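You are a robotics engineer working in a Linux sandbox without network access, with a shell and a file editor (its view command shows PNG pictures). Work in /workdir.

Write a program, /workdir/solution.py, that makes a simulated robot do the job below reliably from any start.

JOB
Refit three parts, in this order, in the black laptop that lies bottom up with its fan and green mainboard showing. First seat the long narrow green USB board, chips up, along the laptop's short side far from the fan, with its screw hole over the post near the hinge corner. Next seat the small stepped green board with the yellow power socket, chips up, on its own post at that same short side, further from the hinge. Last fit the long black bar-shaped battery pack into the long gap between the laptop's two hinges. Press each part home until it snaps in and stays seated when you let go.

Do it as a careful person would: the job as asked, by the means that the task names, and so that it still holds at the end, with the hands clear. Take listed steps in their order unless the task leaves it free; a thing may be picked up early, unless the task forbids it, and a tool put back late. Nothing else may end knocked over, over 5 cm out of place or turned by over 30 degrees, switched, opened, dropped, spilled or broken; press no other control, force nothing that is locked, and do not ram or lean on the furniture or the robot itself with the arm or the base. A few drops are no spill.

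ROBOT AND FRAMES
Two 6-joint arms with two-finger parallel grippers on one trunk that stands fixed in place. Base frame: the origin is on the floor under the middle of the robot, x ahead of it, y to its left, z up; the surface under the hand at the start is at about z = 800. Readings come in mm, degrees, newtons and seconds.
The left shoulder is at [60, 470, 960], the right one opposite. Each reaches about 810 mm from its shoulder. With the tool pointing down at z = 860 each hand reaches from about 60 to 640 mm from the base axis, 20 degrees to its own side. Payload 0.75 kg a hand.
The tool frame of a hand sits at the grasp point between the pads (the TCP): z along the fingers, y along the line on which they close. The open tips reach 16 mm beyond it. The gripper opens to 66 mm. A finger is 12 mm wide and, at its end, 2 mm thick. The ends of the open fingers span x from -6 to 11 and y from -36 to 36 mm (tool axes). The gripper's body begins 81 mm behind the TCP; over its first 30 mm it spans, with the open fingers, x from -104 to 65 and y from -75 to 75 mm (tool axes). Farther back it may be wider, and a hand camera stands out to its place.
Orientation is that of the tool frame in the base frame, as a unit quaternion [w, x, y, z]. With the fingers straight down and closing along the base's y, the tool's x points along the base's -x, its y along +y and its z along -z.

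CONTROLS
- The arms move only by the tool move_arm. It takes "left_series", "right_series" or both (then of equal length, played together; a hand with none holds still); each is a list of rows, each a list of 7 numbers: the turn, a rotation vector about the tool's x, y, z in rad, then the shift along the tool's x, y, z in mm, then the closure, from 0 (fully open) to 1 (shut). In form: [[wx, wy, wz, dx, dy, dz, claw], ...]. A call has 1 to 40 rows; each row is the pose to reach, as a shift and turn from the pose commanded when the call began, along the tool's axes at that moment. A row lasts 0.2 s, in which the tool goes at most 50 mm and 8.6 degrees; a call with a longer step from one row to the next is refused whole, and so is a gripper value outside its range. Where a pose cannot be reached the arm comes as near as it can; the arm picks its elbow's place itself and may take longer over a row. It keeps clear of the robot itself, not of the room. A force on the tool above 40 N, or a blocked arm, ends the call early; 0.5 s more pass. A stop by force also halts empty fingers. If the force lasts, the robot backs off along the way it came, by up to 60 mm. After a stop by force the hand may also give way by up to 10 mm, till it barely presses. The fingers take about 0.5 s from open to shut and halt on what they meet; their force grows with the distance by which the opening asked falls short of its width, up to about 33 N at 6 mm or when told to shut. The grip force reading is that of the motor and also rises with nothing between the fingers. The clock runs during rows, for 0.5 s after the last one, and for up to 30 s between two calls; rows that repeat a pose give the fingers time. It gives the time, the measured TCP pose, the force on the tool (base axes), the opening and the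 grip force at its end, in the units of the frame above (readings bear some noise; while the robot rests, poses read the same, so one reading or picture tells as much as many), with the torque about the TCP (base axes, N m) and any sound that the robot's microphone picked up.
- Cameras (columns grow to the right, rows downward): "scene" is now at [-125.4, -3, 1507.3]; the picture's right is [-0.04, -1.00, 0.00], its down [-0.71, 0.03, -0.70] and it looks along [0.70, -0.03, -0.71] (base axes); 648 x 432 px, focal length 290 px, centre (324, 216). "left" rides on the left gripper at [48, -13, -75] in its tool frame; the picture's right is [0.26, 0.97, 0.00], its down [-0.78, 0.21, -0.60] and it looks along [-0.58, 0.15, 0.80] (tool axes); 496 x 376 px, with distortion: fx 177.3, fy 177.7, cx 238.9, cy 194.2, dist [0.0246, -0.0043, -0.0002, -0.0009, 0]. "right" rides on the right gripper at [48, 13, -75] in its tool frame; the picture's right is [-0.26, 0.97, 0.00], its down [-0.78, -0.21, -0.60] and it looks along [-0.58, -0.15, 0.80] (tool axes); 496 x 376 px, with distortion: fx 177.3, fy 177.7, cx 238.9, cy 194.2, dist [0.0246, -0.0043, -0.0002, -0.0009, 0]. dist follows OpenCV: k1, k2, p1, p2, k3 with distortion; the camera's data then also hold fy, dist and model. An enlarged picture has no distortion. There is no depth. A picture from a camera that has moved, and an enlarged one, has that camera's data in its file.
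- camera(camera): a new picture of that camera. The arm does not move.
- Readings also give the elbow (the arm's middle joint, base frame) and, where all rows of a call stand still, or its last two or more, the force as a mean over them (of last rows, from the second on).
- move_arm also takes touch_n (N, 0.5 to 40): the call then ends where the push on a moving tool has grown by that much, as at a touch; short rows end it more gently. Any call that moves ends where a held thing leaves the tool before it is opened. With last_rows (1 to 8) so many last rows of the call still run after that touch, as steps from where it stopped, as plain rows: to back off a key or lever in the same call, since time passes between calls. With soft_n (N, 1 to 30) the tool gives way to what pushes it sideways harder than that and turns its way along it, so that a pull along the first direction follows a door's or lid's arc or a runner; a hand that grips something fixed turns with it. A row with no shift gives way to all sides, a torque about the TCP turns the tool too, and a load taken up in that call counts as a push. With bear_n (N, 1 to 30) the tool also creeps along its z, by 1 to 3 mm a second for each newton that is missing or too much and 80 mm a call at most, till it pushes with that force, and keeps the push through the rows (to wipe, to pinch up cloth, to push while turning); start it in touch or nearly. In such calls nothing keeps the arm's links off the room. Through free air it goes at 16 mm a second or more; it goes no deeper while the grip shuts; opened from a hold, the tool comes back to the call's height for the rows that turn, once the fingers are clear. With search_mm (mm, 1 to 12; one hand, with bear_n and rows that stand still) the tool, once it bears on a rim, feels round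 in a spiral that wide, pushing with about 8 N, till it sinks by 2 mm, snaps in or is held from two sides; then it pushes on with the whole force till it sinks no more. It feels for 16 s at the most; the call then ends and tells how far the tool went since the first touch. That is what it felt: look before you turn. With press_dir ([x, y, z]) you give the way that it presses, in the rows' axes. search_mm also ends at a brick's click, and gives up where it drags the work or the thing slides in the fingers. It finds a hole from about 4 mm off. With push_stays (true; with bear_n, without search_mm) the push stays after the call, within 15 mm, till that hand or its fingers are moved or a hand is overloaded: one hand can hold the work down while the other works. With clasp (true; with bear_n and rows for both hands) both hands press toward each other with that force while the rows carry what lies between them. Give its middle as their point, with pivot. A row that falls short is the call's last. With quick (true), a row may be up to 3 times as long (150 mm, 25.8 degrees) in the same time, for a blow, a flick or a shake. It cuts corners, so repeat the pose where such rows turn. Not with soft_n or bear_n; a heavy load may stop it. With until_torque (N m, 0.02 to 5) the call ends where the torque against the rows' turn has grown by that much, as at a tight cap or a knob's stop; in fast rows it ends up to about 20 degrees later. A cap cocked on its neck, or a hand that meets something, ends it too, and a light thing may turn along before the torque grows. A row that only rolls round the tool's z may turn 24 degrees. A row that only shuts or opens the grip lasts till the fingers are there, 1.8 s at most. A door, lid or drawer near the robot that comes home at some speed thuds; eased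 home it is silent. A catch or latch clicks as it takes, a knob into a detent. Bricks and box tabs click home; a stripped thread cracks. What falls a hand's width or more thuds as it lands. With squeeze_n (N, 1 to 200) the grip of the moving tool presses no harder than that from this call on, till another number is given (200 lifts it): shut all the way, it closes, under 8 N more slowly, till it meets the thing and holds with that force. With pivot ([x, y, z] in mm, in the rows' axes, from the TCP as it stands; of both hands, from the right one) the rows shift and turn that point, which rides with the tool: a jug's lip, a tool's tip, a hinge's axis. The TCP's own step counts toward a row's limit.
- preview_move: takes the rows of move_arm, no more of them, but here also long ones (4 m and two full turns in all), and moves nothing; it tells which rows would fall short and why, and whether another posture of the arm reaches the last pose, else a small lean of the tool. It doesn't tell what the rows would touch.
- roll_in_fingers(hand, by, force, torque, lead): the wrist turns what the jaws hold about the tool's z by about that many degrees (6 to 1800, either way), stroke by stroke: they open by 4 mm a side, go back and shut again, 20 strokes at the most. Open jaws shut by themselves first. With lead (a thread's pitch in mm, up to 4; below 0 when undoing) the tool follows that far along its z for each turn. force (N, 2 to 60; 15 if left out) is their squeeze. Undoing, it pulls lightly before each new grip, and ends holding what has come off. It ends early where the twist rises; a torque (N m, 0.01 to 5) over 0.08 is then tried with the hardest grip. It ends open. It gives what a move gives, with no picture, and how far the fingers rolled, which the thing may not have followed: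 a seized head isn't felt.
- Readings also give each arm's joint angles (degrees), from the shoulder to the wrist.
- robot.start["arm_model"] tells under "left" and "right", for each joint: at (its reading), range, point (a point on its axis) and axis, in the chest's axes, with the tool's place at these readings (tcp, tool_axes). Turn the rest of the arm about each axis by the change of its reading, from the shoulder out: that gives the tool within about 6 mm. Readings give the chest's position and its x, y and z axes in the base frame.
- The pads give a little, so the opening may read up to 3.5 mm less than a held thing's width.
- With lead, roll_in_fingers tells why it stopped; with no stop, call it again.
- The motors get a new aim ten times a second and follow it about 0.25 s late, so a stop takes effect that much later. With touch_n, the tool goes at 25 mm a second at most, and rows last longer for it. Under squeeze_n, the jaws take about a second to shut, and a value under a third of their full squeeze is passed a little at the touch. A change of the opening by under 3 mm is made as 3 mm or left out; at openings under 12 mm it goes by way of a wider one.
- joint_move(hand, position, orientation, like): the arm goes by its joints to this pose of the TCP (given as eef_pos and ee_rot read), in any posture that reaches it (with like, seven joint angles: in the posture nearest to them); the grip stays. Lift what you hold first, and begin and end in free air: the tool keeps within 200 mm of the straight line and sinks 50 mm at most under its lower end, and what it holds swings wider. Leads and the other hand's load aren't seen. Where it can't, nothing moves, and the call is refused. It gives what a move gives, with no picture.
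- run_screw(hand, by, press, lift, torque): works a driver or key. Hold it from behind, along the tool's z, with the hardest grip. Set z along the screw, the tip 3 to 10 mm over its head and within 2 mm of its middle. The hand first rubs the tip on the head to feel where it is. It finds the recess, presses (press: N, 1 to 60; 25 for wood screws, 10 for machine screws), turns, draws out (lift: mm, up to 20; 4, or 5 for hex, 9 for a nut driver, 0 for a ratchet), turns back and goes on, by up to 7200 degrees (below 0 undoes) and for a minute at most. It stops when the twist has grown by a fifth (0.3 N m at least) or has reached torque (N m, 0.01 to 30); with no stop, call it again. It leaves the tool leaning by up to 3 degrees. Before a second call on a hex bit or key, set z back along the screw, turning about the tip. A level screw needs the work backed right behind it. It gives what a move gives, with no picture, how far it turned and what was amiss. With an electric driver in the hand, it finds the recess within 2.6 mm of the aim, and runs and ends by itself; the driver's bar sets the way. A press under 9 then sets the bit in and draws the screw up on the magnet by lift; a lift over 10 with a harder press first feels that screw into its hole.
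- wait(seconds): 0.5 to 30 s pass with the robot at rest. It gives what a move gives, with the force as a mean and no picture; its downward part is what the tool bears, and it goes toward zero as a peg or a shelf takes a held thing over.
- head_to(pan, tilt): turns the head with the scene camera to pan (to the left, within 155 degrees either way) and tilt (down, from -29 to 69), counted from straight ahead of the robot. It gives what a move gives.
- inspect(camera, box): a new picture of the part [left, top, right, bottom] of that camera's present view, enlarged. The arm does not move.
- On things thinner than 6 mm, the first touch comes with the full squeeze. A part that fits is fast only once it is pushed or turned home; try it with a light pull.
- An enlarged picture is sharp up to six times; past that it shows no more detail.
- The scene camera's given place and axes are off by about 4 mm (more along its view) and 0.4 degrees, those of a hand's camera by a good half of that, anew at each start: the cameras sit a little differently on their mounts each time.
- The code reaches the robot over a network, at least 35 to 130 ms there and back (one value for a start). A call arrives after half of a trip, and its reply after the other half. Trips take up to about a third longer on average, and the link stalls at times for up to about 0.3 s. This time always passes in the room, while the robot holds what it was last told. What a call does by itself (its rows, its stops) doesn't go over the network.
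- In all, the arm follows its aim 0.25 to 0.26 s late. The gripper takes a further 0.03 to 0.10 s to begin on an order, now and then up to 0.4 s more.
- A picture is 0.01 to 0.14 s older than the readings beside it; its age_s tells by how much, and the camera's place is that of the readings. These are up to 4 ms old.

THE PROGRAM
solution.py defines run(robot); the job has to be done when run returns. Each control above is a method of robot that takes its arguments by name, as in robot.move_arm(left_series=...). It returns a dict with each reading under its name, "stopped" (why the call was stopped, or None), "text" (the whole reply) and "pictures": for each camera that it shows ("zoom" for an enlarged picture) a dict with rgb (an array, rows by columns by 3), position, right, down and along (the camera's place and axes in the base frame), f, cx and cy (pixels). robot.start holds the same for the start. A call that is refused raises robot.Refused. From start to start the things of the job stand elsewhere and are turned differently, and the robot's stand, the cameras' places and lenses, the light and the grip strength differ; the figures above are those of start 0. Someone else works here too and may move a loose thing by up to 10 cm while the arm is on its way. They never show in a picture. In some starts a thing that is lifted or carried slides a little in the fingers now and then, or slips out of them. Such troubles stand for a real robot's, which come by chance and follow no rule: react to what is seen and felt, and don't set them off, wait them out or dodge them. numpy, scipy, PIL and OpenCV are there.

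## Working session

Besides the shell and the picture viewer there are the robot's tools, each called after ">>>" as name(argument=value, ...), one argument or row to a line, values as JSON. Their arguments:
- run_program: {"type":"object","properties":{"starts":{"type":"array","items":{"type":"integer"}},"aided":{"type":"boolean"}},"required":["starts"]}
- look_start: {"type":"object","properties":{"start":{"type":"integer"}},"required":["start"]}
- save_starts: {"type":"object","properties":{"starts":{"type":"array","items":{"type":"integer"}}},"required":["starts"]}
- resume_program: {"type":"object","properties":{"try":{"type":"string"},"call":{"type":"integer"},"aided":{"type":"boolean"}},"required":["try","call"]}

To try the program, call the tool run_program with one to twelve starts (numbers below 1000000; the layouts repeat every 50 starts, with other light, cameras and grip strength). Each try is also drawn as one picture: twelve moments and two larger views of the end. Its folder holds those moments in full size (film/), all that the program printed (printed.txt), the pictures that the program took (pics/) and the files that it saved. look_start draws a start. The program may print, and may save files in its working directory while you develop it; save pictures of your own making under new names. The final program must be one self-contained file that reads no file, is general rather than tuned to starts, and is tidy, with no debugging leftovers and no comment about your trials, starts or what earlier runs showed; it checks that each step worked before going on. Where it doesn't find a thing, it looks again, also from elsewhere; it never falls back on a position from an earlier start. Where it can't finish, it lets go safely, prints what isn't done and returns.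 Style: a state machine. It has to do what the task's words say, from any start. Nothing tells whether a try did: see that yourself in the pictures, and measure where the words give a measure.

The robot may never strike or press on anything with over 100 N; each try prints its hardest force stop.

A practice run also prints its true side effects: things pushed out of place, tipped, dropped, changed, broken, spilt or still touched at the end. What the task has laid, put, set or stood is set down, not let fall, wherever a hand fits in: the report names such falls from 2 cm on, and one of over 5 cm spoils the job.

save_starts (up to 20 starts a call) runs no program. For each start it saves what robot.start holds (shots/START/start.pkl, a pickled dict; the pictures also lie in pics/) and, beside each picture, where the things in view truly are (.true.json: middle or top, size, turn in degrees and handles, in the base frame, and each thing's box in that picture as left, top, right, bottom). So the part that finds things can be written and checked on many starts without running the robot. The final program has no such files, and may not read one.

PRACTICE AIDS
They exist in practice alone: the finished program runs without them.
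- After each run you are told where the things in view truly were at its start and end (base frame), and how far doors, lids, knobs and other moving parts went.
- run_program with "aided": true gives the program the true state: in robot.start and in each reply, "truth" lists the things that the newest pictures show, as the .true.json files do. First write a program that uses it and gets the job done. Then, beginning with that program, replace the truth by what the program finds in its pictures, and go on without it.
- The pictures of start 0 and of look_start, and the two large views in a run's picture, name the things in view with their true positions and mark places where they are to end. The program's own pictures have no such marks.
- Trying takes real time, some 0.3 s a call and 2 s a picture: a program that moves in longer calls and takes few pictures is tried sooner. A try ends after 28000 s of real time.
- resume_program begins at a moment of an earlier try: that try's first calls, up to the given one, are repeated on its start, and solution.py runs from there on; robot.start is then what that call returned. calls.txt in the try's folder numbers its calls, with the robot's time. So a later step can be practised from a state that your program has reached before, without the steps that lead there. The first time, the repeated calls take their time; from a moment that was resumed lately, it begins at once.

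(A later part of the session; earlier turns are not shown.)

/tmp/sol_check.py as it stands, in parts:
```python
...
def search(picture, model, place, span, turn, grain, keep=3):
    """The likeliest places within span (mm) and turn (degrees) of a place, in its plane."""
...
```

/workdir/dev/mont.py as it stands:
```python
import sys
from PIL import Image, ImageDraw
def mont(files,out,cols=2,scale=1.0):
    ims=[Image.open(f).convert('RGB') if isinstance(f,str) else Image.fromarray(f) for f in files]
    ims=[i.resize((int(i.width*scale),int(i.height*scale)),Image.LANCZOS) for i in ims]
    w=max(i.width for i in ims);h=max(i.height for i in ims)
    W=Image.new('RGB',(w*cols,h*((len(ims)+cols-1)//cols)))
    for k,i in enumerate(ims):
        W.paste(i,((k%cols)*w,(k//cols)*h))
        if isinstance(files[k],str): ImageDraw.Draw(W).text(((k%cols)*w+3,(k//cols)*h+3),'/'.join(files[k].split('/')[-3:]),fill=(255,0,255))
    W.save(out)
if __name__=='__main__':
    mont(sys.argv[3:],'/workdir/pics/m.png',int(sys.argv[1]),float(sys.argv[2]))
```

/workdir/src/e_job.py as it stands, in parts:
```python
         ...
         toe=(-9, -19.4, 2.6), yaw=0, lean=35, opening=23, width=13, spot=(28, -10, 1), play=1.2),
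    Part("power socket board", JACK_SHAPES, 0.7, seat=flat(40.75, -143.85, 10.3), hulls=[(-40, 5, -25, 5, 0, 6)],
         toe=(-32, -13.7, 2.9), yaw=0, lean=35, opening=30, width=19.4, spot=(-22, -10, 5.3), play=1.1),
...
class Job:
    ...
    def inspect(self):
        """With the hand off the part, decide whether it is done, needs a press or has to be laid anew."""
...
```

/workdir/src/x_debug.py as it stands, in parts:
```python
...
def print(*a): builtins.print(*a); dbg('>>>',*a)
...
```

```bash
cd /workdir; ./lg 036 52 "plan.*jack" | head -60; ls runs/036_start52/film
```

```text
== plan 89.5 jack
plan right lean 35 False [78, 52]
== approach 89.5 jack
 search jack 33 0.14>0.84 4 off [0.71 -13.36 -4.28 -1.78 0.89 -1.17] 0.1s
grasp_pose [-0 -35 -0] bend 79
== grasp 96.1 jack
34 g 0.83 [-3.1 10.7 58.8] [2.3 0.8 0.1] F [6.86 5.86 1.29] 29.9
35 g 0.82 [-2 -0.1 14.2] [0.1 0.4 -0.1] F [-2.86 -1.72 4.22] 29.9
36 g 0.82 [-0.8 -1 7.5] [-0.3 -0.2 0.1] F [-10.22 -8.93 3.46] 29.9
37 g 0.83 [-0.4 -0.6 5.4] [-0.2 -0.2 -0.2] F [-9.16 -7.65 4.25] 29.9
38 g 0.83 [-0.4 -0.4 2.4] [-0.2 -0.2 -0.3] F [-9.98 -8.51 4.94] 29.9
39 g 0.83 [-0.3 -0.1 -0.8] [-0.3 -0.1 -0.4] F [-10.18 -8.63 5.19] 29.9
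40 g 0.81 [-0.2 -0.1 -1.3] [0 -0.1 -0.1] F [-8.02 -6.34 4.51] 19.6
== carry 110.7 jack
cant [0 0] bend 46 now [40 44 77 -37 40 -115]
== land 115.4 jack
 search laptop 41 0.26>0.88 4 off [2.7 -11.07 -7.33 -1.49 1.43 -0.85] 0.1s
cant [0 0] bend 51 now [53 56 46 -33 63 -114]
41 s 0.76*10 0.88*4 [1.7 9.1 22.8] [0.4 0.1 0.6] toe [-32.2 -13.8 2.5] F [-15.67 -21.55 1.2] 19.6
42 s 0.77*10 0.78*10 [-1.1 -0.6 11] [0.9 0.4 -0.3] toe [-32.1 -13.8 2.2] F [16.44 21.51 -5.63] 19.6
43 s 0.77*10 0.78*10 [0.7 -0.3 11.9] [0.9 0.2 0.4] toe [-32.1 -13.8 2.4] F [-0.71 -0.12 -1.78] 19.6
44 s 0.77*10 0.77*10 [1.3 -1 8.3] [0.4 -0.2 -0.1] toe [-32.2 -13.9 2.6] F [-6.12 -8.12 4.16] 19.6
45 s 0.74*10 0.77*10 [0.3 1.8 10.6] [1.2 -0.3 0.4] toe [-32.2 -13.9 2.6] F [-3.65 -5.56 0.51] 19.6
46 s 0.74*10 0.77*10 [-0 0.9 11.1] [1 -0.1 0.3] toe [-32.2 -13.9 2.6] F [-6.75 -9.51 -1.54] 19.6
>>> land: the jack has slipped out
== recover 131.4 jack
== survey 144.2 jack
spot laptop 48 [524.11 133.03 800 0 0 -3.08] 0.90
 search jack 50 0.38>0.42 50 off [10.7 -1.07 11.92 8.75 0.35 -3.87] 0.6s
 search jack 51 0.27>0.33 50 off [-12.48 -3.1 9.65 23.62 10.5 -6.36] 0.7s
 search jack 52 0.35>0.41 50 off [-4.79 2.43 -2.75 19.24 7.36 3.13] 0.7s
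spot jack 52 None 0.41*50
 search jack 54 0.38>0.38 50 off [-0.13 -0.48 -0.7 1.61 0.01 -1.23] 0.6s
 search jack 55 0.33>0.37 50 off [-7.11 1.54 13.11 9.74 4.27 8.05] 0.7s
 search jack 56 0.33>0.33 50 off [-0.59 -1.09 2.39 0.32 -1.47 0.89] 0.6s
spot jack 56 None 0.33*50
 search jack 58 0.30>0.30 50 off [0.12 -0.35 0.69 0.76 -0.81 -0.74] 0.7s
 search jack 59 0.36>0.40 50 off [-4.92 -1.14 -6.14 4.62 0.9 0.77] 0.7s
 search jack 60 0.35>0.44 50 off [-0.83 -0.14 -3.34 9.98 3.51 -4.48] 0.7s
spot jack 60 None 0.44*50
== seek 145.5 jack
 search jack 62 0.24>0.24 50 off [0.64 0.48 0.62 -0.73 0.15 0.47] 0.6s
 search jack 63 0.23>0.23 50 off [1.46 0.6 2.54 1.77 -0.7 2.46] 0.7s
 search jack 64 0.26>0.30 50 off [1.82 1.27 -1.72 -5.05 -0.63 0.03] 0.7s
spot jack 64 None 0.30*50
 search jack 66 0.28>0.35 50 off [10.49 -2.49 -11.75 -12.52 -5.36 -0.39] 0.7s
 search jack 67 0.32>0.36 50 off [5.26 -0.35 -10 -3.31 3.62 0.69] 0.7s
 search jack 68 0.19>0.30 50 off [-15.25 1.84 -2.22 -1 -8 5.76] 0.7s
spot jack 68 None 0.30*50
 search jack 70 0.33>0.36 50 off [0.28 -0.53 1.58 8.63 -1.63 0.43] 0.6s
 search jack 71 0.26>0.30 50 off [-0.76 2.18 -5.49 -3.49 7.39 1.81] 0.6s
 search jack 72 0.33>0.36 50 off [-2.47 -8.35 -7.37 1.19 1.74 -0.44] 0.7s
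spot jack 72 None 0.36*50
 search jack 74 0.18>0.28 50 off [-1.34 3.54 2.33 -3.57 -2.37 9.05] 0.7s
 search jack 75 0.25>0.29 50 off [-0.95 -1.84 -2.97 -1.7 -7.53 -1.95] 0.6s
 search jack 76 0.28>0.36 50 off [-8.95 6.29 -16.08 -7.73 7.59 9.35] 0.7s
spot jack 76 None 0.36*50
>>> seek: the jack is not in sight
== recover 199.3 jack
== survey 209.8 jack
00_0s.png
01_36s.png
02_70s.png
03_106s.png
04_146s.png
05_204s.png
06_277s.png
07_383s.png
08_498s.png
09_568s.png
10_633s.png
11_730s.png
```

```bash
cd /workdir; ./lg 036 57 "plan.*bat" | head -70; echo; ./lg 036 56 "plan.*bat" "== grasp"
```

```text
== plan 137.4 bat
plan right lean 15 True [75, 0]
== approach 137.4 bat
 search bat 49 0.06>0.24 50 off [21.68 -4.23 7.95 11.14 7.93 -14.24] 0.9s
>>> approach: the bat is not where it was
== recover 147.6 bat
== survey 155.4 bat
spot laptop 51 [511.32 98.02 800 0 0 -3.02] 0.84
 search bat 53 0.29>0.61 50 off [0.19 3.23 -6.97 7.66 26.27 11.92] 0.5s
spot bat 53 [539.1 -309.19 800 0 0 14.63] 0.61*50
== plan 156.6 bat
plan right lean 15 True [75, 0]
== approach 156.6 bat
 search bat 54 0.07>0.13 50 off [-0.68 -28.97 -2.92 -0.21 -0.27 -15.45] 0.8s
>>> approach: the bat is not where it was
== recover 182.5 bat
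== survey 190.5 bat
spot laptop 56 [511.76 98.67 800 0 0 -3.03] 0.84
 search bat 58 0.31>0.58 50 off [-2.62 -0.86 -4.69 1.19 26.32 1.59] 0.5s
 search bat 59 0.26>0.45 50 off [11.05 -3.73 7.04 -2.42 -16.37 2.91] 0.5s
 search bat 60 0.24>0.45 50 off [11.64 -6.99 21.35 2.26 -22.87 -3.87] 0.5s
spot bat 60 None 0.45*50
 search bat 62 0.24>0.36 50 off [-1.35 21.34 13.44 16.41 4.82 -1.42] 0.6s
 search bat 63 0.31>0.38 50 off [0.35 -4.94 5.48 7.65 3.13 -1.27] 0.5s
 search bat 64 0.31>0.31 50 off [-0.36 0.44 -0.49 -0.88 -0.36 -0.53] 0.5s
spot bat 64 None 0.31*50
spot bat 66 [324.95 150.13 800 0 0 -0.38] 0.82
== plan 191.9 bat
plan left lean 25 False [119, 95]
== approach 201.7 bat
 search bat 67 0.33>0.77 10 off [2.94 -4.22 2.78 -1.58 1.58 0.97] 0.2s
grasp_pose [-20 -20 -88] bend 118
== grasp 210.4 bat
68 g 0.78*10 [-4 4.1 49.7] [1.1 -1.7 1.2] F [1.52 -0.53 4.11] 36.0
 search bat 69 0.48>0.81 4 off [0.52 2.33 -1.4 0.06 -0.95 0.31] 0.0s
69 g 0.81*4 [-0.7 -2.2 16.9] [-0.9 -0 -0.2] F [-0.66 -0.49 4.88] 36.0
70 g 0.81 [-0.2 -1.3 8.1] [-0.1 0.1 -0.3] F [2.99 -1.02 6.14] 36.0
71 g 0.81 [-0.3 -0.5 5.8] [-0.4 -0.1 0.1] F [-4.35 3.06 4.71] 36.0
72 g 0.81 [-0.5 -0.1 2.6] [-0.6 -0.3 0.2] F [-4.05 3.54 5.63] 36.0
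73 g 0.81 [-0.1 -0.3 0.2] [-0.7 -0.3 0.1] F [-5.15 4.57 5.49] 36.0
74 g 0.81 [-0.3 -0.7 0.4] [-0.6 -0.2 -0.1] F [-2.15 2.99 6.23] 18.8
== carry 221.6 bat
cant [0 0] bend 94 now [41 19 118 40 32 99]
== land 225.6 bat
 search laptop 75 0.12>0.86 4 off [4.52 -1.81 6.18 -1.74 -1.83 0.54] 0.1s
cant [0 0] bend 96 now [39 28 94 31 47 106]
75 s 0.82 0.86*4 [-5.5 2.8 20.2] [0.6 2.7 -0.6] toe [-0.2 -5.6 8.3] F [-12.96 9.44 -0.43] 18.8
76 s 0.83 0.90 [0.5 -1.5 15.2] [0.4 0.5 -0.2] toe [-0.2 -5.7 8.3] F [0.88 -0.92 -3.9] 18.8
77 s 0.82 0.88 [0.6 -1.5 6.5] [-0.8 -0 0.1] toe [-0.2 -5.6 8.5] F [5.66 -3.53 -3.15] 18.7
78 s 0.82 0.87 [0.5 0.3 5.8] [-0.5 0 0.1] toe [-0.2 -5.5 8.4] F [0.85 -0.59 -4.59] 18.7
79 s 0.82 0.87 [0.9 0.1 3.1] [-0.6 0 0] toe [-0.2 -5.5 8.3] F [-4.3 4.43 3.47] 18.7
80 s 0.82 0.87 [1.1 -0.2 2.1] [-0.2 0 -0] toe [-0.2 -5.6 8.3] F [-5.25 6.03 4.9] 18.7
81 s 0.81 0.86 [0.3 0.1 2.3] [-0.1 0.3 -0.3] toe [-0.2 -5.5 8.3] F [2.55 -2.08 -10.03] 18.7
 push 4 F [6.03 -5.42 -7.87] [406.6 97.7 820.2]
 push 7 F [13.3 -10.9 -4.09] [406.4 97.7 819.8]
 push 10 F [11.84 -10.24 -3.04] [406.2 97.8 819.7]
 push 13 F [12.25 -10.1 -1.48] [406.4 97.8 819.7]
 push 16 F [12.18 -10.44 2.36] [406.3 98 819.5]
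 push 19 F [12.27 -10.45 3.92] [405.6 98.5 818.9]
 push 22 F [10.71 -8.76 5.75] [405.5 98.7 818.5]
 push 25 F [12.66 -12.56 9.32] [405.5 98.8 818.4]
 push 28 F [17.68 -15.12 12.28] [405.6 98.9 818.4]
 push 31 F [17.18 -14.04 14.02] [405.5 99 818.3]
 !! 251.9 move_arm ['heard: snap'] snap None
 push 34 F [16.08 -13.28 15.92] [405.1 99.7 817.4]
 push 22 F [7.87 -7.16 5.72] [404.6 100.1 817.7]
== release 253.3 bat
== inspect 260.3 bat
 search bat 83 0.61>0.73 10 off [2.25 -1.78 0.77 -0.52 -6.68 -0.29] 0.1s
83 s 0.73*10 0.88 [2.1 -0 0.3] [0 -6.5 -0.1] toe [3.2 -6.1 36.5] F [0.43 -1.39 -8.59] 46.1

== plan 142.7 bat
plan right lean 15 True [63, 0]
== approach 142.7 bat
 search bat 47 0.07>0.33 50 off [29.05 9.91 8.04 -4.54 -7.19 -13.37] 0.8s
>>> approach: the bat is not where it was
== recover 154.9 bat
== survey 162.9 bat
spot laptop 49 [525.78 132.97 800 0 0 11.72] 0.86
 search bat 51 0.31>0.59 50 off [-19.53 2.67 12.7 2.15 26.55 2.47] 0.5s
 search bat 52 0.26>0.57 50 off [-21.63 7.41 14.72 2.31 26.48 2.67] 0.6s
 search bat 53 0.28>0.51 50 off [-1.12 4.15 -6.26 6.4 -24.74 -10.93] 0.6s
spot bat 53 None 0.51*50
 search bat 55 0.28>0.36 50 off [1.38 11.37 10.23 10.71 9.4 -6.85] 0.5s
 search bat 56 0.32>0.38 50 off [-1.49 -4.25 -0.57 0.94 1.05 -1.82] 0.5s
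 search bat 57 0.36>0.43 50 off [-3.97 2.8 2.6 -1.4 5.07 -1.72] 0.6s
spot bat 57 None 0.43*50
spot bat 59 [331.49 206.52 800 0 0 -0.1] 0.82
== plan 164.1 bat
plan left lean 25 False [126, 97]
== approach 173.9 bat
 search bat 60 0.11>0.82 4 off [-7.79 -5.25 1.92 -1.39 5.43 3.95] 0.1s
grasp_pose [-20 -20 -88] bend 125
```

View /workdir/runs/036_start52/film.png

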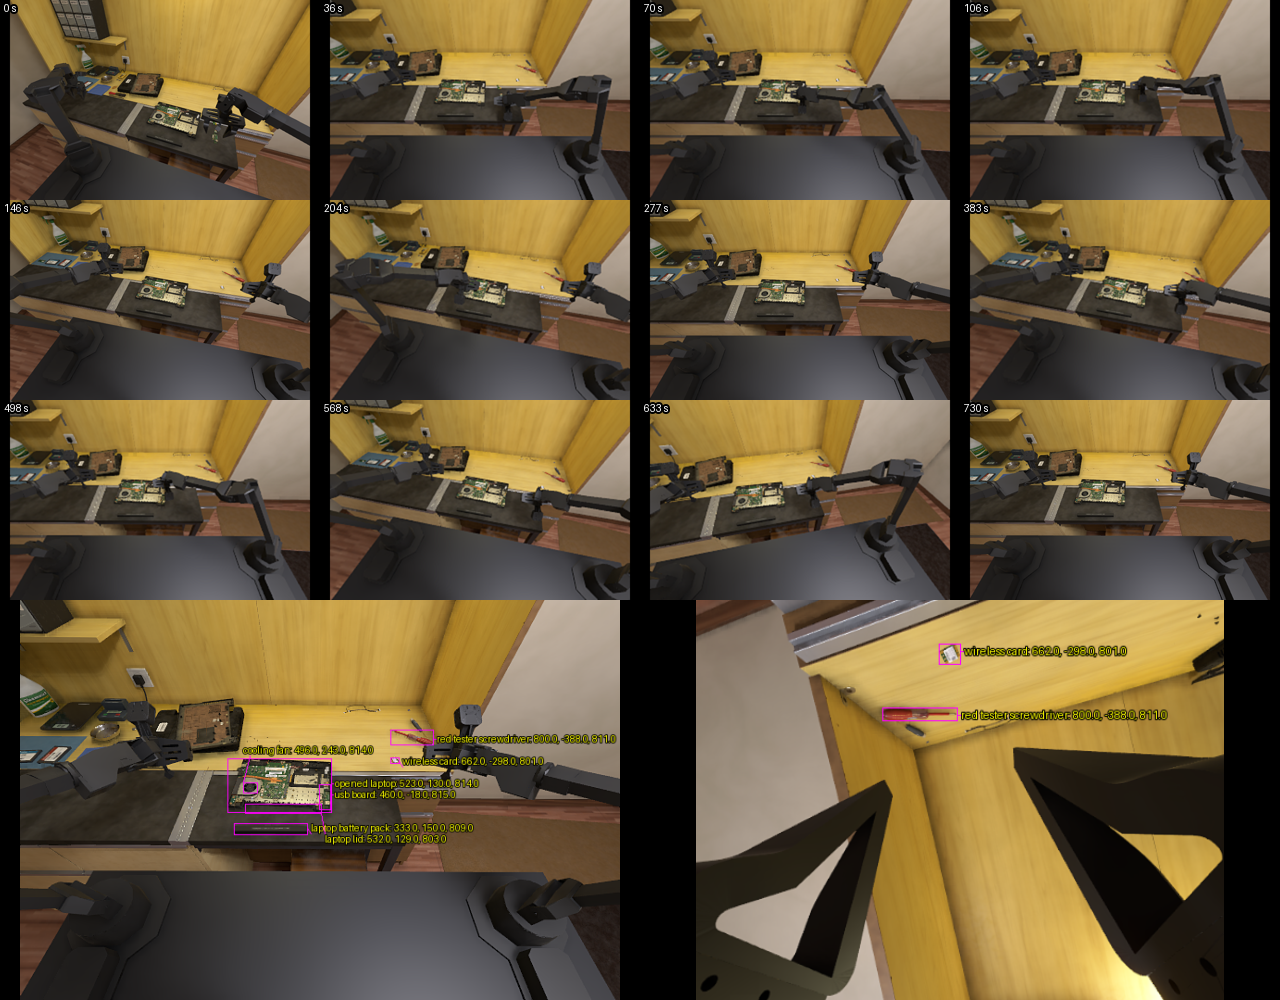

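```bash
cd /workdir; cd runs/036_start52; grep -n " 13[0-9]\.[0-9] s\| 12[89]\.[0-9] s" calls.txt; ls pics | head -70 | tail -30 | tr '\n' ' '; cd ../..; python3 dev/mont.py 3 1 runs/036_start52/v04{5,6,8}.jpg runs/036_start52/v0{50,62,63}.jpg
```

```text
112:112 129.5 s move_arm
113:113 129.7 s inspect
114:114 131.4 s move_arm
115:115 134.1 s move_arm
116:116 135.9 s move_arm
117:117 137.6 s move_arm
032_zoom.json 032_zoom.png 036_zoom.json 036_zoom.png 038_zoom.json 038_zoom.png 040_zoom.json 040_zoom.png 043_zoom.json 043_zoom.png 046_zoom.json 046_zoom.png 050_zoom.json 050_zoom.png 052_zoom.json 052_zoom.png 055_zoom.json 055_zoom.png 057_zoom.json 057_zoom.png 062_zoom.json 062_zoom.png 063_zoom.json 063_zoom.png 072_zoom.json 072_zoom.png 073_zoom.json 073_zoom.png 088_zoom.json 088_zoom.png 
```

View /workdir/pics/m.png

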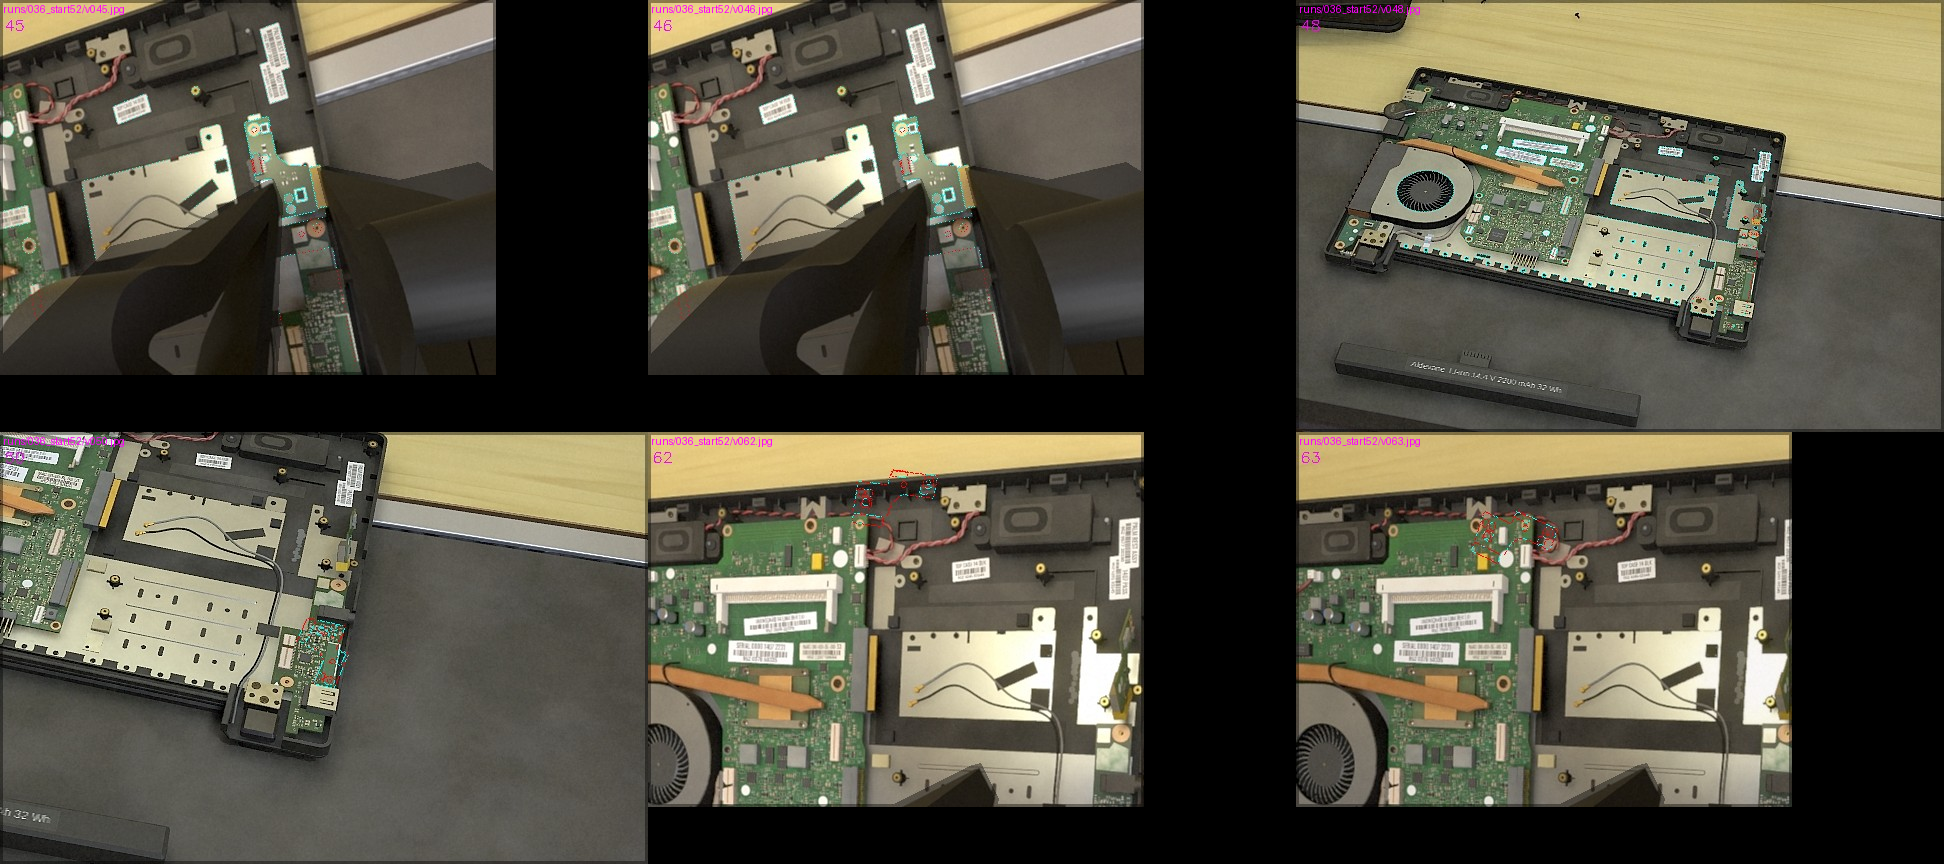

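```bash
cd /workdir; cat > solution.py <<'E'
import numpy as np
def run(robot):
    def show(tag,r): print(tag,r['t'],r['right_eef_pos'],r.get('right_mean force',r['right_wrist_force']),r['right_grip_width'],r.get('heard'),r.get('stopped'))
    show('start',robot.start)
    robot.inspect(camera='right',box=[150,120,350,270])
    robot.inspect(camera='scene',box=[300,140,408,212])
E
```

```text
(no output)
```

>>> resume_program(
  try="036_start52",
  call=114,
)

```text
start 52: the program ran to its end; ended at 132 s after 2 calls; force stops 0; side effects: jack board tipped; jack board is still touched; picture: runs/037_start52/film.png
truly, at the start (base frame, mm): opened laptop middle [523.0, 130.0, 814.0], turned -93.0 degrees; usb board middle [460.0, -149.0, 803.0], turned -90.0 degrees; nylon spudger middle [607.0, 669.0, 802.0], turned -89.0 degrees; laptop battery pack middle [333.0, 150.0, 809.0], turned -90.0 degrees; dust brush middle [635.0, 675.0, 808.0], turned -86.0 degrees; left top drawer middle [470.0, 651.0, 635.0], slid to 0.0 (shut 0.0, open 360.0); power jack board middle [578.0, -142.0, 803.0], turned -90.0 degrees; microfibre cloth middle [649.0, 872.0, 803.0], its own corners [[571.0, 948.0, 803.0], [574.0, 800.0, 803.0], [722.0, 800.0, 803.0], [719.0, 947.0, 803.0]], 100% lying open; laptop lid middle [532.0, 129.0, 803.0], turned to -0.0 degrees (shut 0.0, open 135.0)
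truly, at the end (base frame, mm): opened laptop middle [523.0, 130.0, 814.0], turned -93.0 degrees; power jack board middle [539.0, -30.0, 820.0], turned -176.0 degrees; grey aerial lead middle [523.0, 28.0, 811.0]; black aerial lead middle [518.0, 31.0, 811.0]; usb board middle [460.0, -18.0, 815.0], turned -92.0 degrees; grey aerial plug middle [536.0, 80.0, 811.0], turned -62.0 degrees; black aerial plug middle [528.0, 83.0, 811.0], turned -69.0 degrees; laptop lid middle [532.0, 129.0, 803.0], turned to -0.0 degrees (shut 0.0, open 135.0); laptop battery pack middle [333.0, 150.0, 809.0], turned -90.0 degrees; cooling fan middle [496.0, 243.0, 814.0], turned to 0.0 degrees (shut 0.0, open 360.0); wireless card middle [662.0, -298.0, 801.0], turned -78.0 degrees; nylon spudger middle [607.0, 669.0, 802.0], turned -89.0 degrees; dust brush middle [635.0, 675.0, 808.0], turned -86.0 degrees
truly, parts that move: left top drawer slides from 0 (shut) to 360 (open) mm: 0 at the start, 0 to 0 on the way, 0 at the end; laptop lid turns from 0 (shut) to 135 (open) degrees: -0 at the start, -0 to -0 on the way, -0 at the end; cooling fan turns from 0 (shut) to 360 (open) degrees: -0 at the start, -0 to -0 on the way, 0 at the end; right top drawer slides from 0 (shut) to 340 (open) mm: 0 at the start, 0 to 0 on the way, 0 at the end
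start 131.4 [519.7, -34.9, 831.8] [-8.77, -11.81, 3.52] 4.4 None None
```

```bash
cd /workdir; python3 dev/mont.py 2 1.4 $(ls runs/037_start52/pics/*zoom*.png); ./lg 036 50 "" | grep -B4 -A25 "left the tool" | head -60
```

```text
16 g 0.85 [-0.5 -0 0.8] [-0.2 0.3 0.2] F [-3 -4.18 5.7] 23.0
17 g 0.84 [-0.1 -0.1 0.6] [-1 0.6 -0.5] F [-2.14 -1.5 5.23] 13.0
== carry 36.5 usb
cant [0 0] bend 92 now [47 22 119 -63 28 -78]
 !! 38.9 move_arm ['stopped in row 7 (right hand): the held thing left the tool; the commanded pose is now the measured one'] None stopped in row 7 (r
>>> carry: the right arm was stopped: stopped in row 7 (right hand): the held thing left the tool; the commanded pose is now the measured one
== recover 38.9 usb
== survey 50.6 usb
spot laptop 19 [500.25 86.39 800 0 0 -0.95] 0.94
spot usb 21 [436.54 -182.77 800 0 0 -0.61] 0.87
spot jack 23 [602.28 -174.38 800 0 0 0.59] 0.87
spot bat 25 [328.36 109.26 800 0 0 0.28] 0.78
== plan 52.0 usb
plan right lean 35 False [117, 92]
== approach 52.0 usb
 search usb 26 0.08>0.86 4 off [-8.18 -5.42 -0.94 0.86 0.51 -0.56] 0.1s
grasp_pose [-0 -35 -0] bend 119
== grasp 67.4 usb
27 g 0.84 [9.4 8.2 57.6] [-0.7 0.6 -1] F [-1.1 -2.27 0.79] 23.0
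28 g 0.85 [-1 1 15.1] [0.2 0 0.1] F [1.99 2.32 -3.5] 23.0
29 g 0.85 [0 0.8 8.3] [0.2 0.2 -0] F [4.27 6.68 -0.88] 23.0
30 g 0.86 [-0.3 -0.2 4.9] [-0 0.1 -0.1] F [-1.08 0.34 5.66] 23.0
31 g 0.84 [-0.5 -0.5 1] [-0.1 -0 -0.2] F [-3.28 -1.6 5.88] 23.0
32 g 0.84 [-0.6 -0.1 0.7] [0 0.1 -0.1] F [-2.42 -1.85 5.81] 13.0
== carry 84.5 usb
cant [0 0] bend 92 now [48 22 119 -62 28 -77]
== land 89.0 usb
 search laptop 33 0.14>0.94 4 off [-8.09 -8.71 0.21 0.7 0.94 -0.38] 0.1s
cant [0 0] bend 96 now [60 32 92 -44 46 -90]
33 s 0.80 0.94*4 [9.6 6.5 15.2] [-0.7 -0.5 0.2] toe [-9.7 -19.4 3.2] F [-8.13 -15.49 2.29] 13.0
34 s 0.81 0.94 [-0.1 0.1 5.4] [-0.3 -0 0.3] toe [-9.6 -19.5 3.3] F [9.75 16.31 -6.68] 13.0
```

View /workdir/pics/m.png

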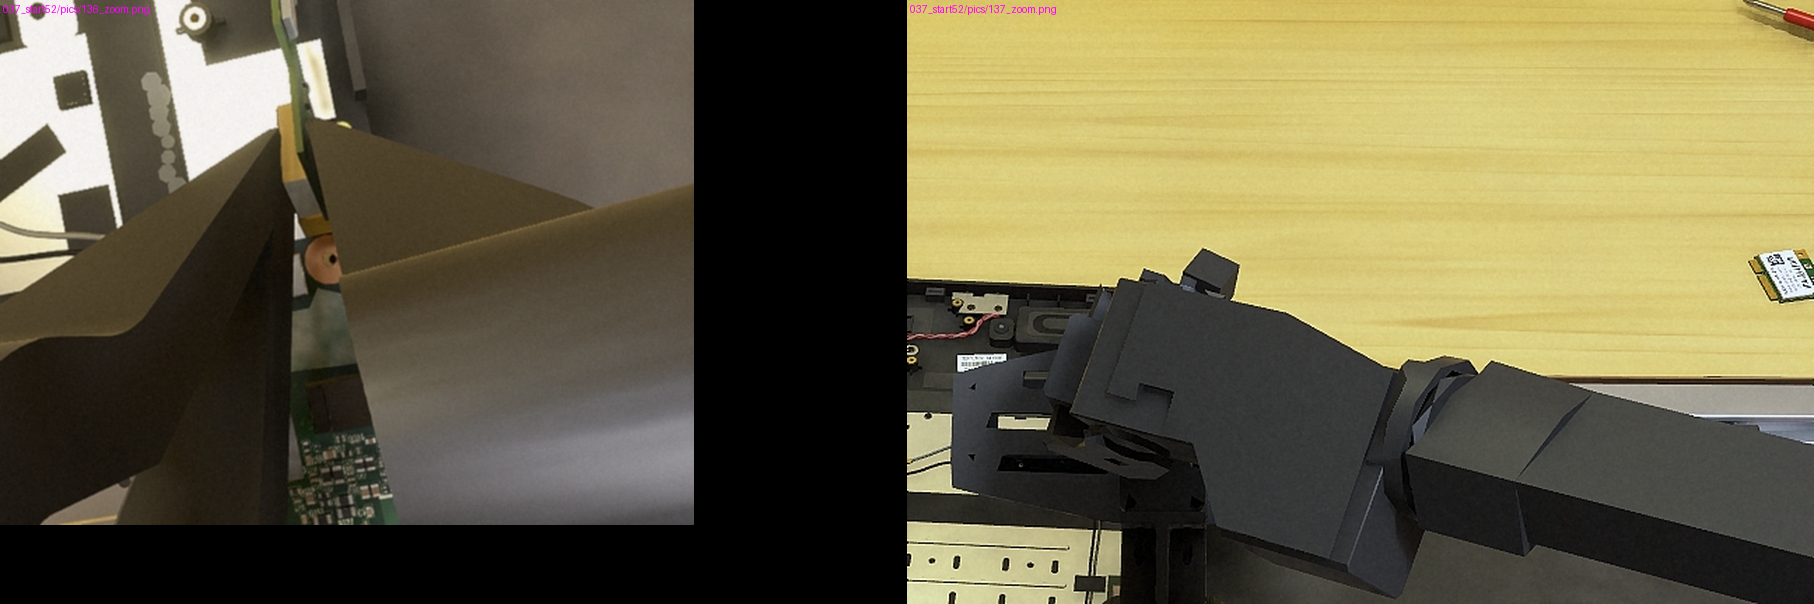

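```bash
cd /workdir; for f in runs/0{19,2,3}*/log.txt; do grep -H -B2 ">>>.*\(left the tool\|slipped\)" $f | sed 's/  */ /g; s/runs.//; s/.log.txt//; s/power socket board/jack/' | cut -c1-150; done 2>/dev/null | grep -v '!!'; echo; echo carries; cat runs/0{19,2,3}*/log.txt | grep -c "^== carry\|^== lay_down"; cat runs/0{19,2,3}*/log.txt | grep "^== carry" | awk '{print $4}' | sort | uniq -c
```

```text
019_start5-== carry 251.4 battery pack
019_start5:>>> carry: the left arm was stopped: stopped in row 8 (left hand): the held thing left the tool; the commanded pose is now the measured one
--
019_start5-== carry 456.5 battery pack
019_start5:>>> carry: the left arm was stopped: stopped in row 6 (left hand): the held thing left the tool; the commanded pose is now the measured one
023_start12-== carry 36.9 USB board
023_start12:>>> carry: the right arm was stopped: stopped in row 5 (right hand): the held thing left the tool; the commanded pose is now the measured 
023_start16-== carry 40.2 USB board
023_start16:>>> carry: the right arm was stopped: stopped in row 9 (right hand): the held thing left the tool; the commanded pose is now the measured 
026_start7-304 s 0.79*4 0.75*10 [-1.2 -0.1 5.4] [ 2.5 -15.5 1. ] toe [-30.6 -13.9 4.4] F [-13.82 -15.8 1.5 ] 19.3
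026_start7:>>> land: the right arm was stopped: stopped in row 4 (right hand): the held thing left the tool; the commanded pose is now the measured on
027_start5-cant [0. 0.] bend 90 now [ 57. 24. 116. -59. 36. -76.]
027_start5:>>> carry: the right arm was stopped: stopped in row 6 (right hand): the held thing left the tool; the commanded pose is now the measured o
030_start61-cant [0. 0.] bend 81 now [ 40. 28. 109. -54. 29. -91.]
030_start61:>>> carry: the right arm was stopped: stopped in row 1 (right hand): the held thing left the tool; the commanded pose is now the measured 
036_start50-cant [0. 0.] bend 92 now [ 47. 22. 119. -63. 28. -78.]
036_start50:>>> carry: the right arm was stopped: stopped in row 7 (right hand): the held thing left the tool; the commanded pose is now the measured 
036_start52-45 s 0.74*10 0.77*10 [ 0.3 1.8 10.6] [ 1.2 -0.3 0.4] toe [-32.2 -13.9 2.6] F [-3.65 -5.56 0.51] 19.6
036_start52-46 s 0.74*10 0.77*10 [-0. 0.9 11.1] [ 1. -0.1 0.3] toe [-32.2 -13.9 2.6] F [-6.75 -9.51 -1.54] 19.6
036_start52:>>> land: the jack has slipped out

carries
153
     49 USB
     42 battery
     54 power
```

```bash
cd /workdir; python3 - <<'E'
import re,glob,numpy as np
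# changes of the part in the grip between successive looks in 'land'
for f in sorted(glob.glob('runs/0[23]*/log.txt')):
    st=None;last=None
    for l in open(f):
        if l.startswith('=='): st=l.split()[1]; part=l.split()[3] if len(l.split())>3 else ''; last=last if st in('land','carry') else None
        m=re.search(r"toe \[([^\]]*)\]",l)
        if m and st=='land':
            t=np.array(m.group(1).split(),float)
            if last is not None and np.abs(t-last).max()>0.9: print(f[5:16],part,l.split()[0],last,t, l.split()[-1])
            last=t
E
```

```text
021_start16 power 48 [-29.2 -13.8   1.9] [-29.3 -14.    3. ] 19.4
021_start16 power 96 [-32.5 -13.9   4.5] [-32.1 -13.8   3.3] 19.4
021_start16 power 100 [-32.1 -13.9   3.6] [-31.6 -13.8   1.9] 19.4
025_start4/ power 19 [-32.3 -13.9   3.1] [-32.4 -13.8   5. ] 19.3
026_start7/ power 192 [-32.3 -13.9   3.3] [-32.2 -13.8   5.8] 19.3
026_start7/ power 193 [-32.2 -13.8   5.8] [-32.  -13.7   4.8] 19.3
026_start7/ power 205 [-32.2 -13.8   5.3] [-32.2 -13.7   4.2] 19.3
026_start7/ power 302 [-31.4 -13.8   5.3] [-30.3 -13.7   4.4] 19.3
026_start7/ power 303 [-30.3 -13.7   4.4] [-30.1 -13.7   3. ] 19.3
026_start7/ power 304 [-30.1 -13.7   3. ] [-30.6 -13.9   4.4] 19.3
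027_start5/ power 55 [-32.3 -13.7   1.9] [-31.9 -13.6   0.4] 19.2
027_start5/ power 56 [-31.9 -13.6   0.4] [-32.2 -13.7   1.7] 19.2
027_start7/ power 35 [-32.2 -13.8   2.6] [-31.6 -13.5   0.3] 19.6
027_start7/ power 36 [-31.6 -13.5   0.3] [-32.  -13.6   1.5] 19.6
027_start7/ power 40 [-32.1 -13.6   2.1] [-31.9 -13.7   1.2] 19.6
027_start7/ power 41 [-31.9 -13.7   1.2] [-32.1 -13.8   2.2] 19.6
036_start59 power 47 [-31.8 -13.9   3.9] [-32.  -13.9   4.9] 19.2
```

```bash
cd /workdir; cat runs/0[23]*/log.txt | grep "^spot" | sed 's/power socket board/jack/; s/battery pack/bat/; s/USB board/usb/' | awk '{s=$NF; sub(/\*.*/,"",s); k=$2 ($4=="None"?"-none":""); v[k]=v[k]" "s} END{for(k in v){n=split(v[k],a," "); asort(a); printf "%s n=%d low: %s %s %s %s %s %s med %s high %s %s\n",k,n,a[1],a[2],a[3],a[4],a[5],a[6],a[int(n/2)],a[n-1],a[n]}}' 2>&1 || true; cat runs/0[23]*/log.txt | grep "^spot" | sed 's/power socket board/jack/; s/battery pack/bat/; s/USB board/usb/' | python3 -c "
import sys,collections
d=collections.defaultdict(list)
for l in sys.stdin:
    w=l.split(); d[w[1]+('-none' if 'None' in w[3] else '')].append(float(w[-1].split('*')[0]))
for k,v in d.items(): v.sort(); print(k,len(v),v[:8],v[len(v)//2],v[-4:])
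"; cat src/x_drop.py
```

```text
bat n=90 low: 0.61 0.61 0.61 0.61 0.61 0.62 med 0.83 high 0.91 0.92
laptop n=137 low: 0.81 0.83 0.83 0.83 0.83 0.84 med 0.92 high 0.96 0.96
jack-none n=117 low: 0.18 0.18 0.21 0.22 0.22 0.22 med 0.31 high 0.44 0.45
jack n=94 low: 0.76 0.78 0.79 0.80 0.81 0.81 med 0.86 high 0.90 0.90
usb n=49 low: 0.82 0.83 0.84 0.84 0.84 0.84 med 0.86 high 0.90 0.90
bat-none n=27 low: 0.22 0.28 0.28 0.30 0.31 0.31 med 0.34 high 0.52 0.55
laptop 137 [0.81, 0.83, 0.83, 0.83, 0.83, 0.84, 0.84, 0.84] 0.92 [0.95, 0.96, 0.96, 0.96]
bat 90 [0.61, 0.61, 0.61, 0.61, 0.61, 0.62, 0.62, 0.63] 0.83 [0.91, 0.91, 0.91, 0.92]
usb 49 [0.82, 0.83, 0.84, 0.84, 0.84, 0.84, 0.85, 0.85] 0.86 [0.9, 0.9, 0.9, 0.9]
jack 94 [0.76, 0.78, 0.79, 0.8, 0.81, 0.81, 0.82, 0.82] 0.86 [0.9, 0.9, 0.9, 0.9]
bat-none 27 [0.22, 0.28, 0.28, 0.3, 0.31, 0.31, 0.32, 0.32] 0.35 [0.47, 0.51, 0.52, 0.55]
jack-none 117 [0.18, 0.18, 0.21, 0.22, 0.22, 0.22, 0.22, 0.23] 0.31 [0.41, 0.43, 0.44, 0.45]
PARTS[:]=PARTS[1:]
_land=Job.land; _n={}; _rng=[]
def land(self):
    if not _rng: _rng.append(np.random.default_rng(int(self.surveyed[LAPTOP][0,3]*100)))
    n=_n[self.part.name]=_n.get(self.part.name,-1)+1
    if n>=2: return _land(self)
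    self.cant=None; goal,_,_=self.sight_seat(); r=_rng[0]
    o=np.r_[r.normal(0,(6,2)[n],2),r.uniform(8,22),r.normal(0,(2,.7)[n])]
    if self.part is PARTS[0]: o[1]=abs(o[1])-2
    dbg('DROP',o.round())
    c=pose(self.part.model.centre)
    self.arm.settle(self.seat@c@flat(*o)@inv(c)@inv(self.held))
    self.arm.grip(self.part.opening); self.arm.grip(0)
    raise Trouble('dropped')
Job.land=land
Job.ATTEMPTS=6
```

```bash
cd /workdir; grep -H "^spot battery" runs/0[23]*/log.txt | grep -v None | sed 's/  */ /g; s/runs.//; s/.log.txt:spot battery pack//' | awk '{s=$NF; sub(/\*.*/,"",s); if(s<0.75)print}'
```

```text
023_start11 10 [379.78 93.32 800. 0. 0. -0.74] 0.74*10
023_start11 56 [381.24 94.29 800. 0. 0. -0.59] 0.73*10
023_start11 72 [379.76 93.26 800. 0. 0. -0.68] 0.74*10
023_start11 80 [381.35 94.3 800. 0. 0. -0.59] 0.73*10
023_start11 96 [379.84 93.27 800. 0. 0. -0.71] 0.74*10
023_start11 104 [381.34 94.32 800. 0. 0. -0.55] 0.73*10
023_start11 120 [379.81 93.34 800. 0. 0. -0.74] 0.74*10
029_start10 63 [360.31 84. 800. 0. 0. 12.27] 0.61*50
029_start10 68 [361.32 87.71 800. 0. 0. 10.52] 0.62*50
029_start10 73 [360.85 85.89 800. 0. 0. 12.32] 0.61*50
029_start10 78 [359.19 83.67 800. 0. 0. 12.8 ] 0.61*50
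029_start10 83 [361.19 87.51 800. 0. 0. 9.09] 0.61*50
029_start13 75 [391.31 149.97 812. 0. 0. -0.32] 0.73*10
029_start8 73 [464.44 55.97 800. 0. 0. 4.07] 0.74*10
036_start56 10 [ 548.56 -262.3 800. 0. 0. 12.96] 0.63*50
036_start57 11 [ 538.12 -312.02 800. 0. 0. 10.37] 0.62*50
036_start57 53 [ 539.1 -309.19 800. 0. 0. 14.63] 0.61*50
```

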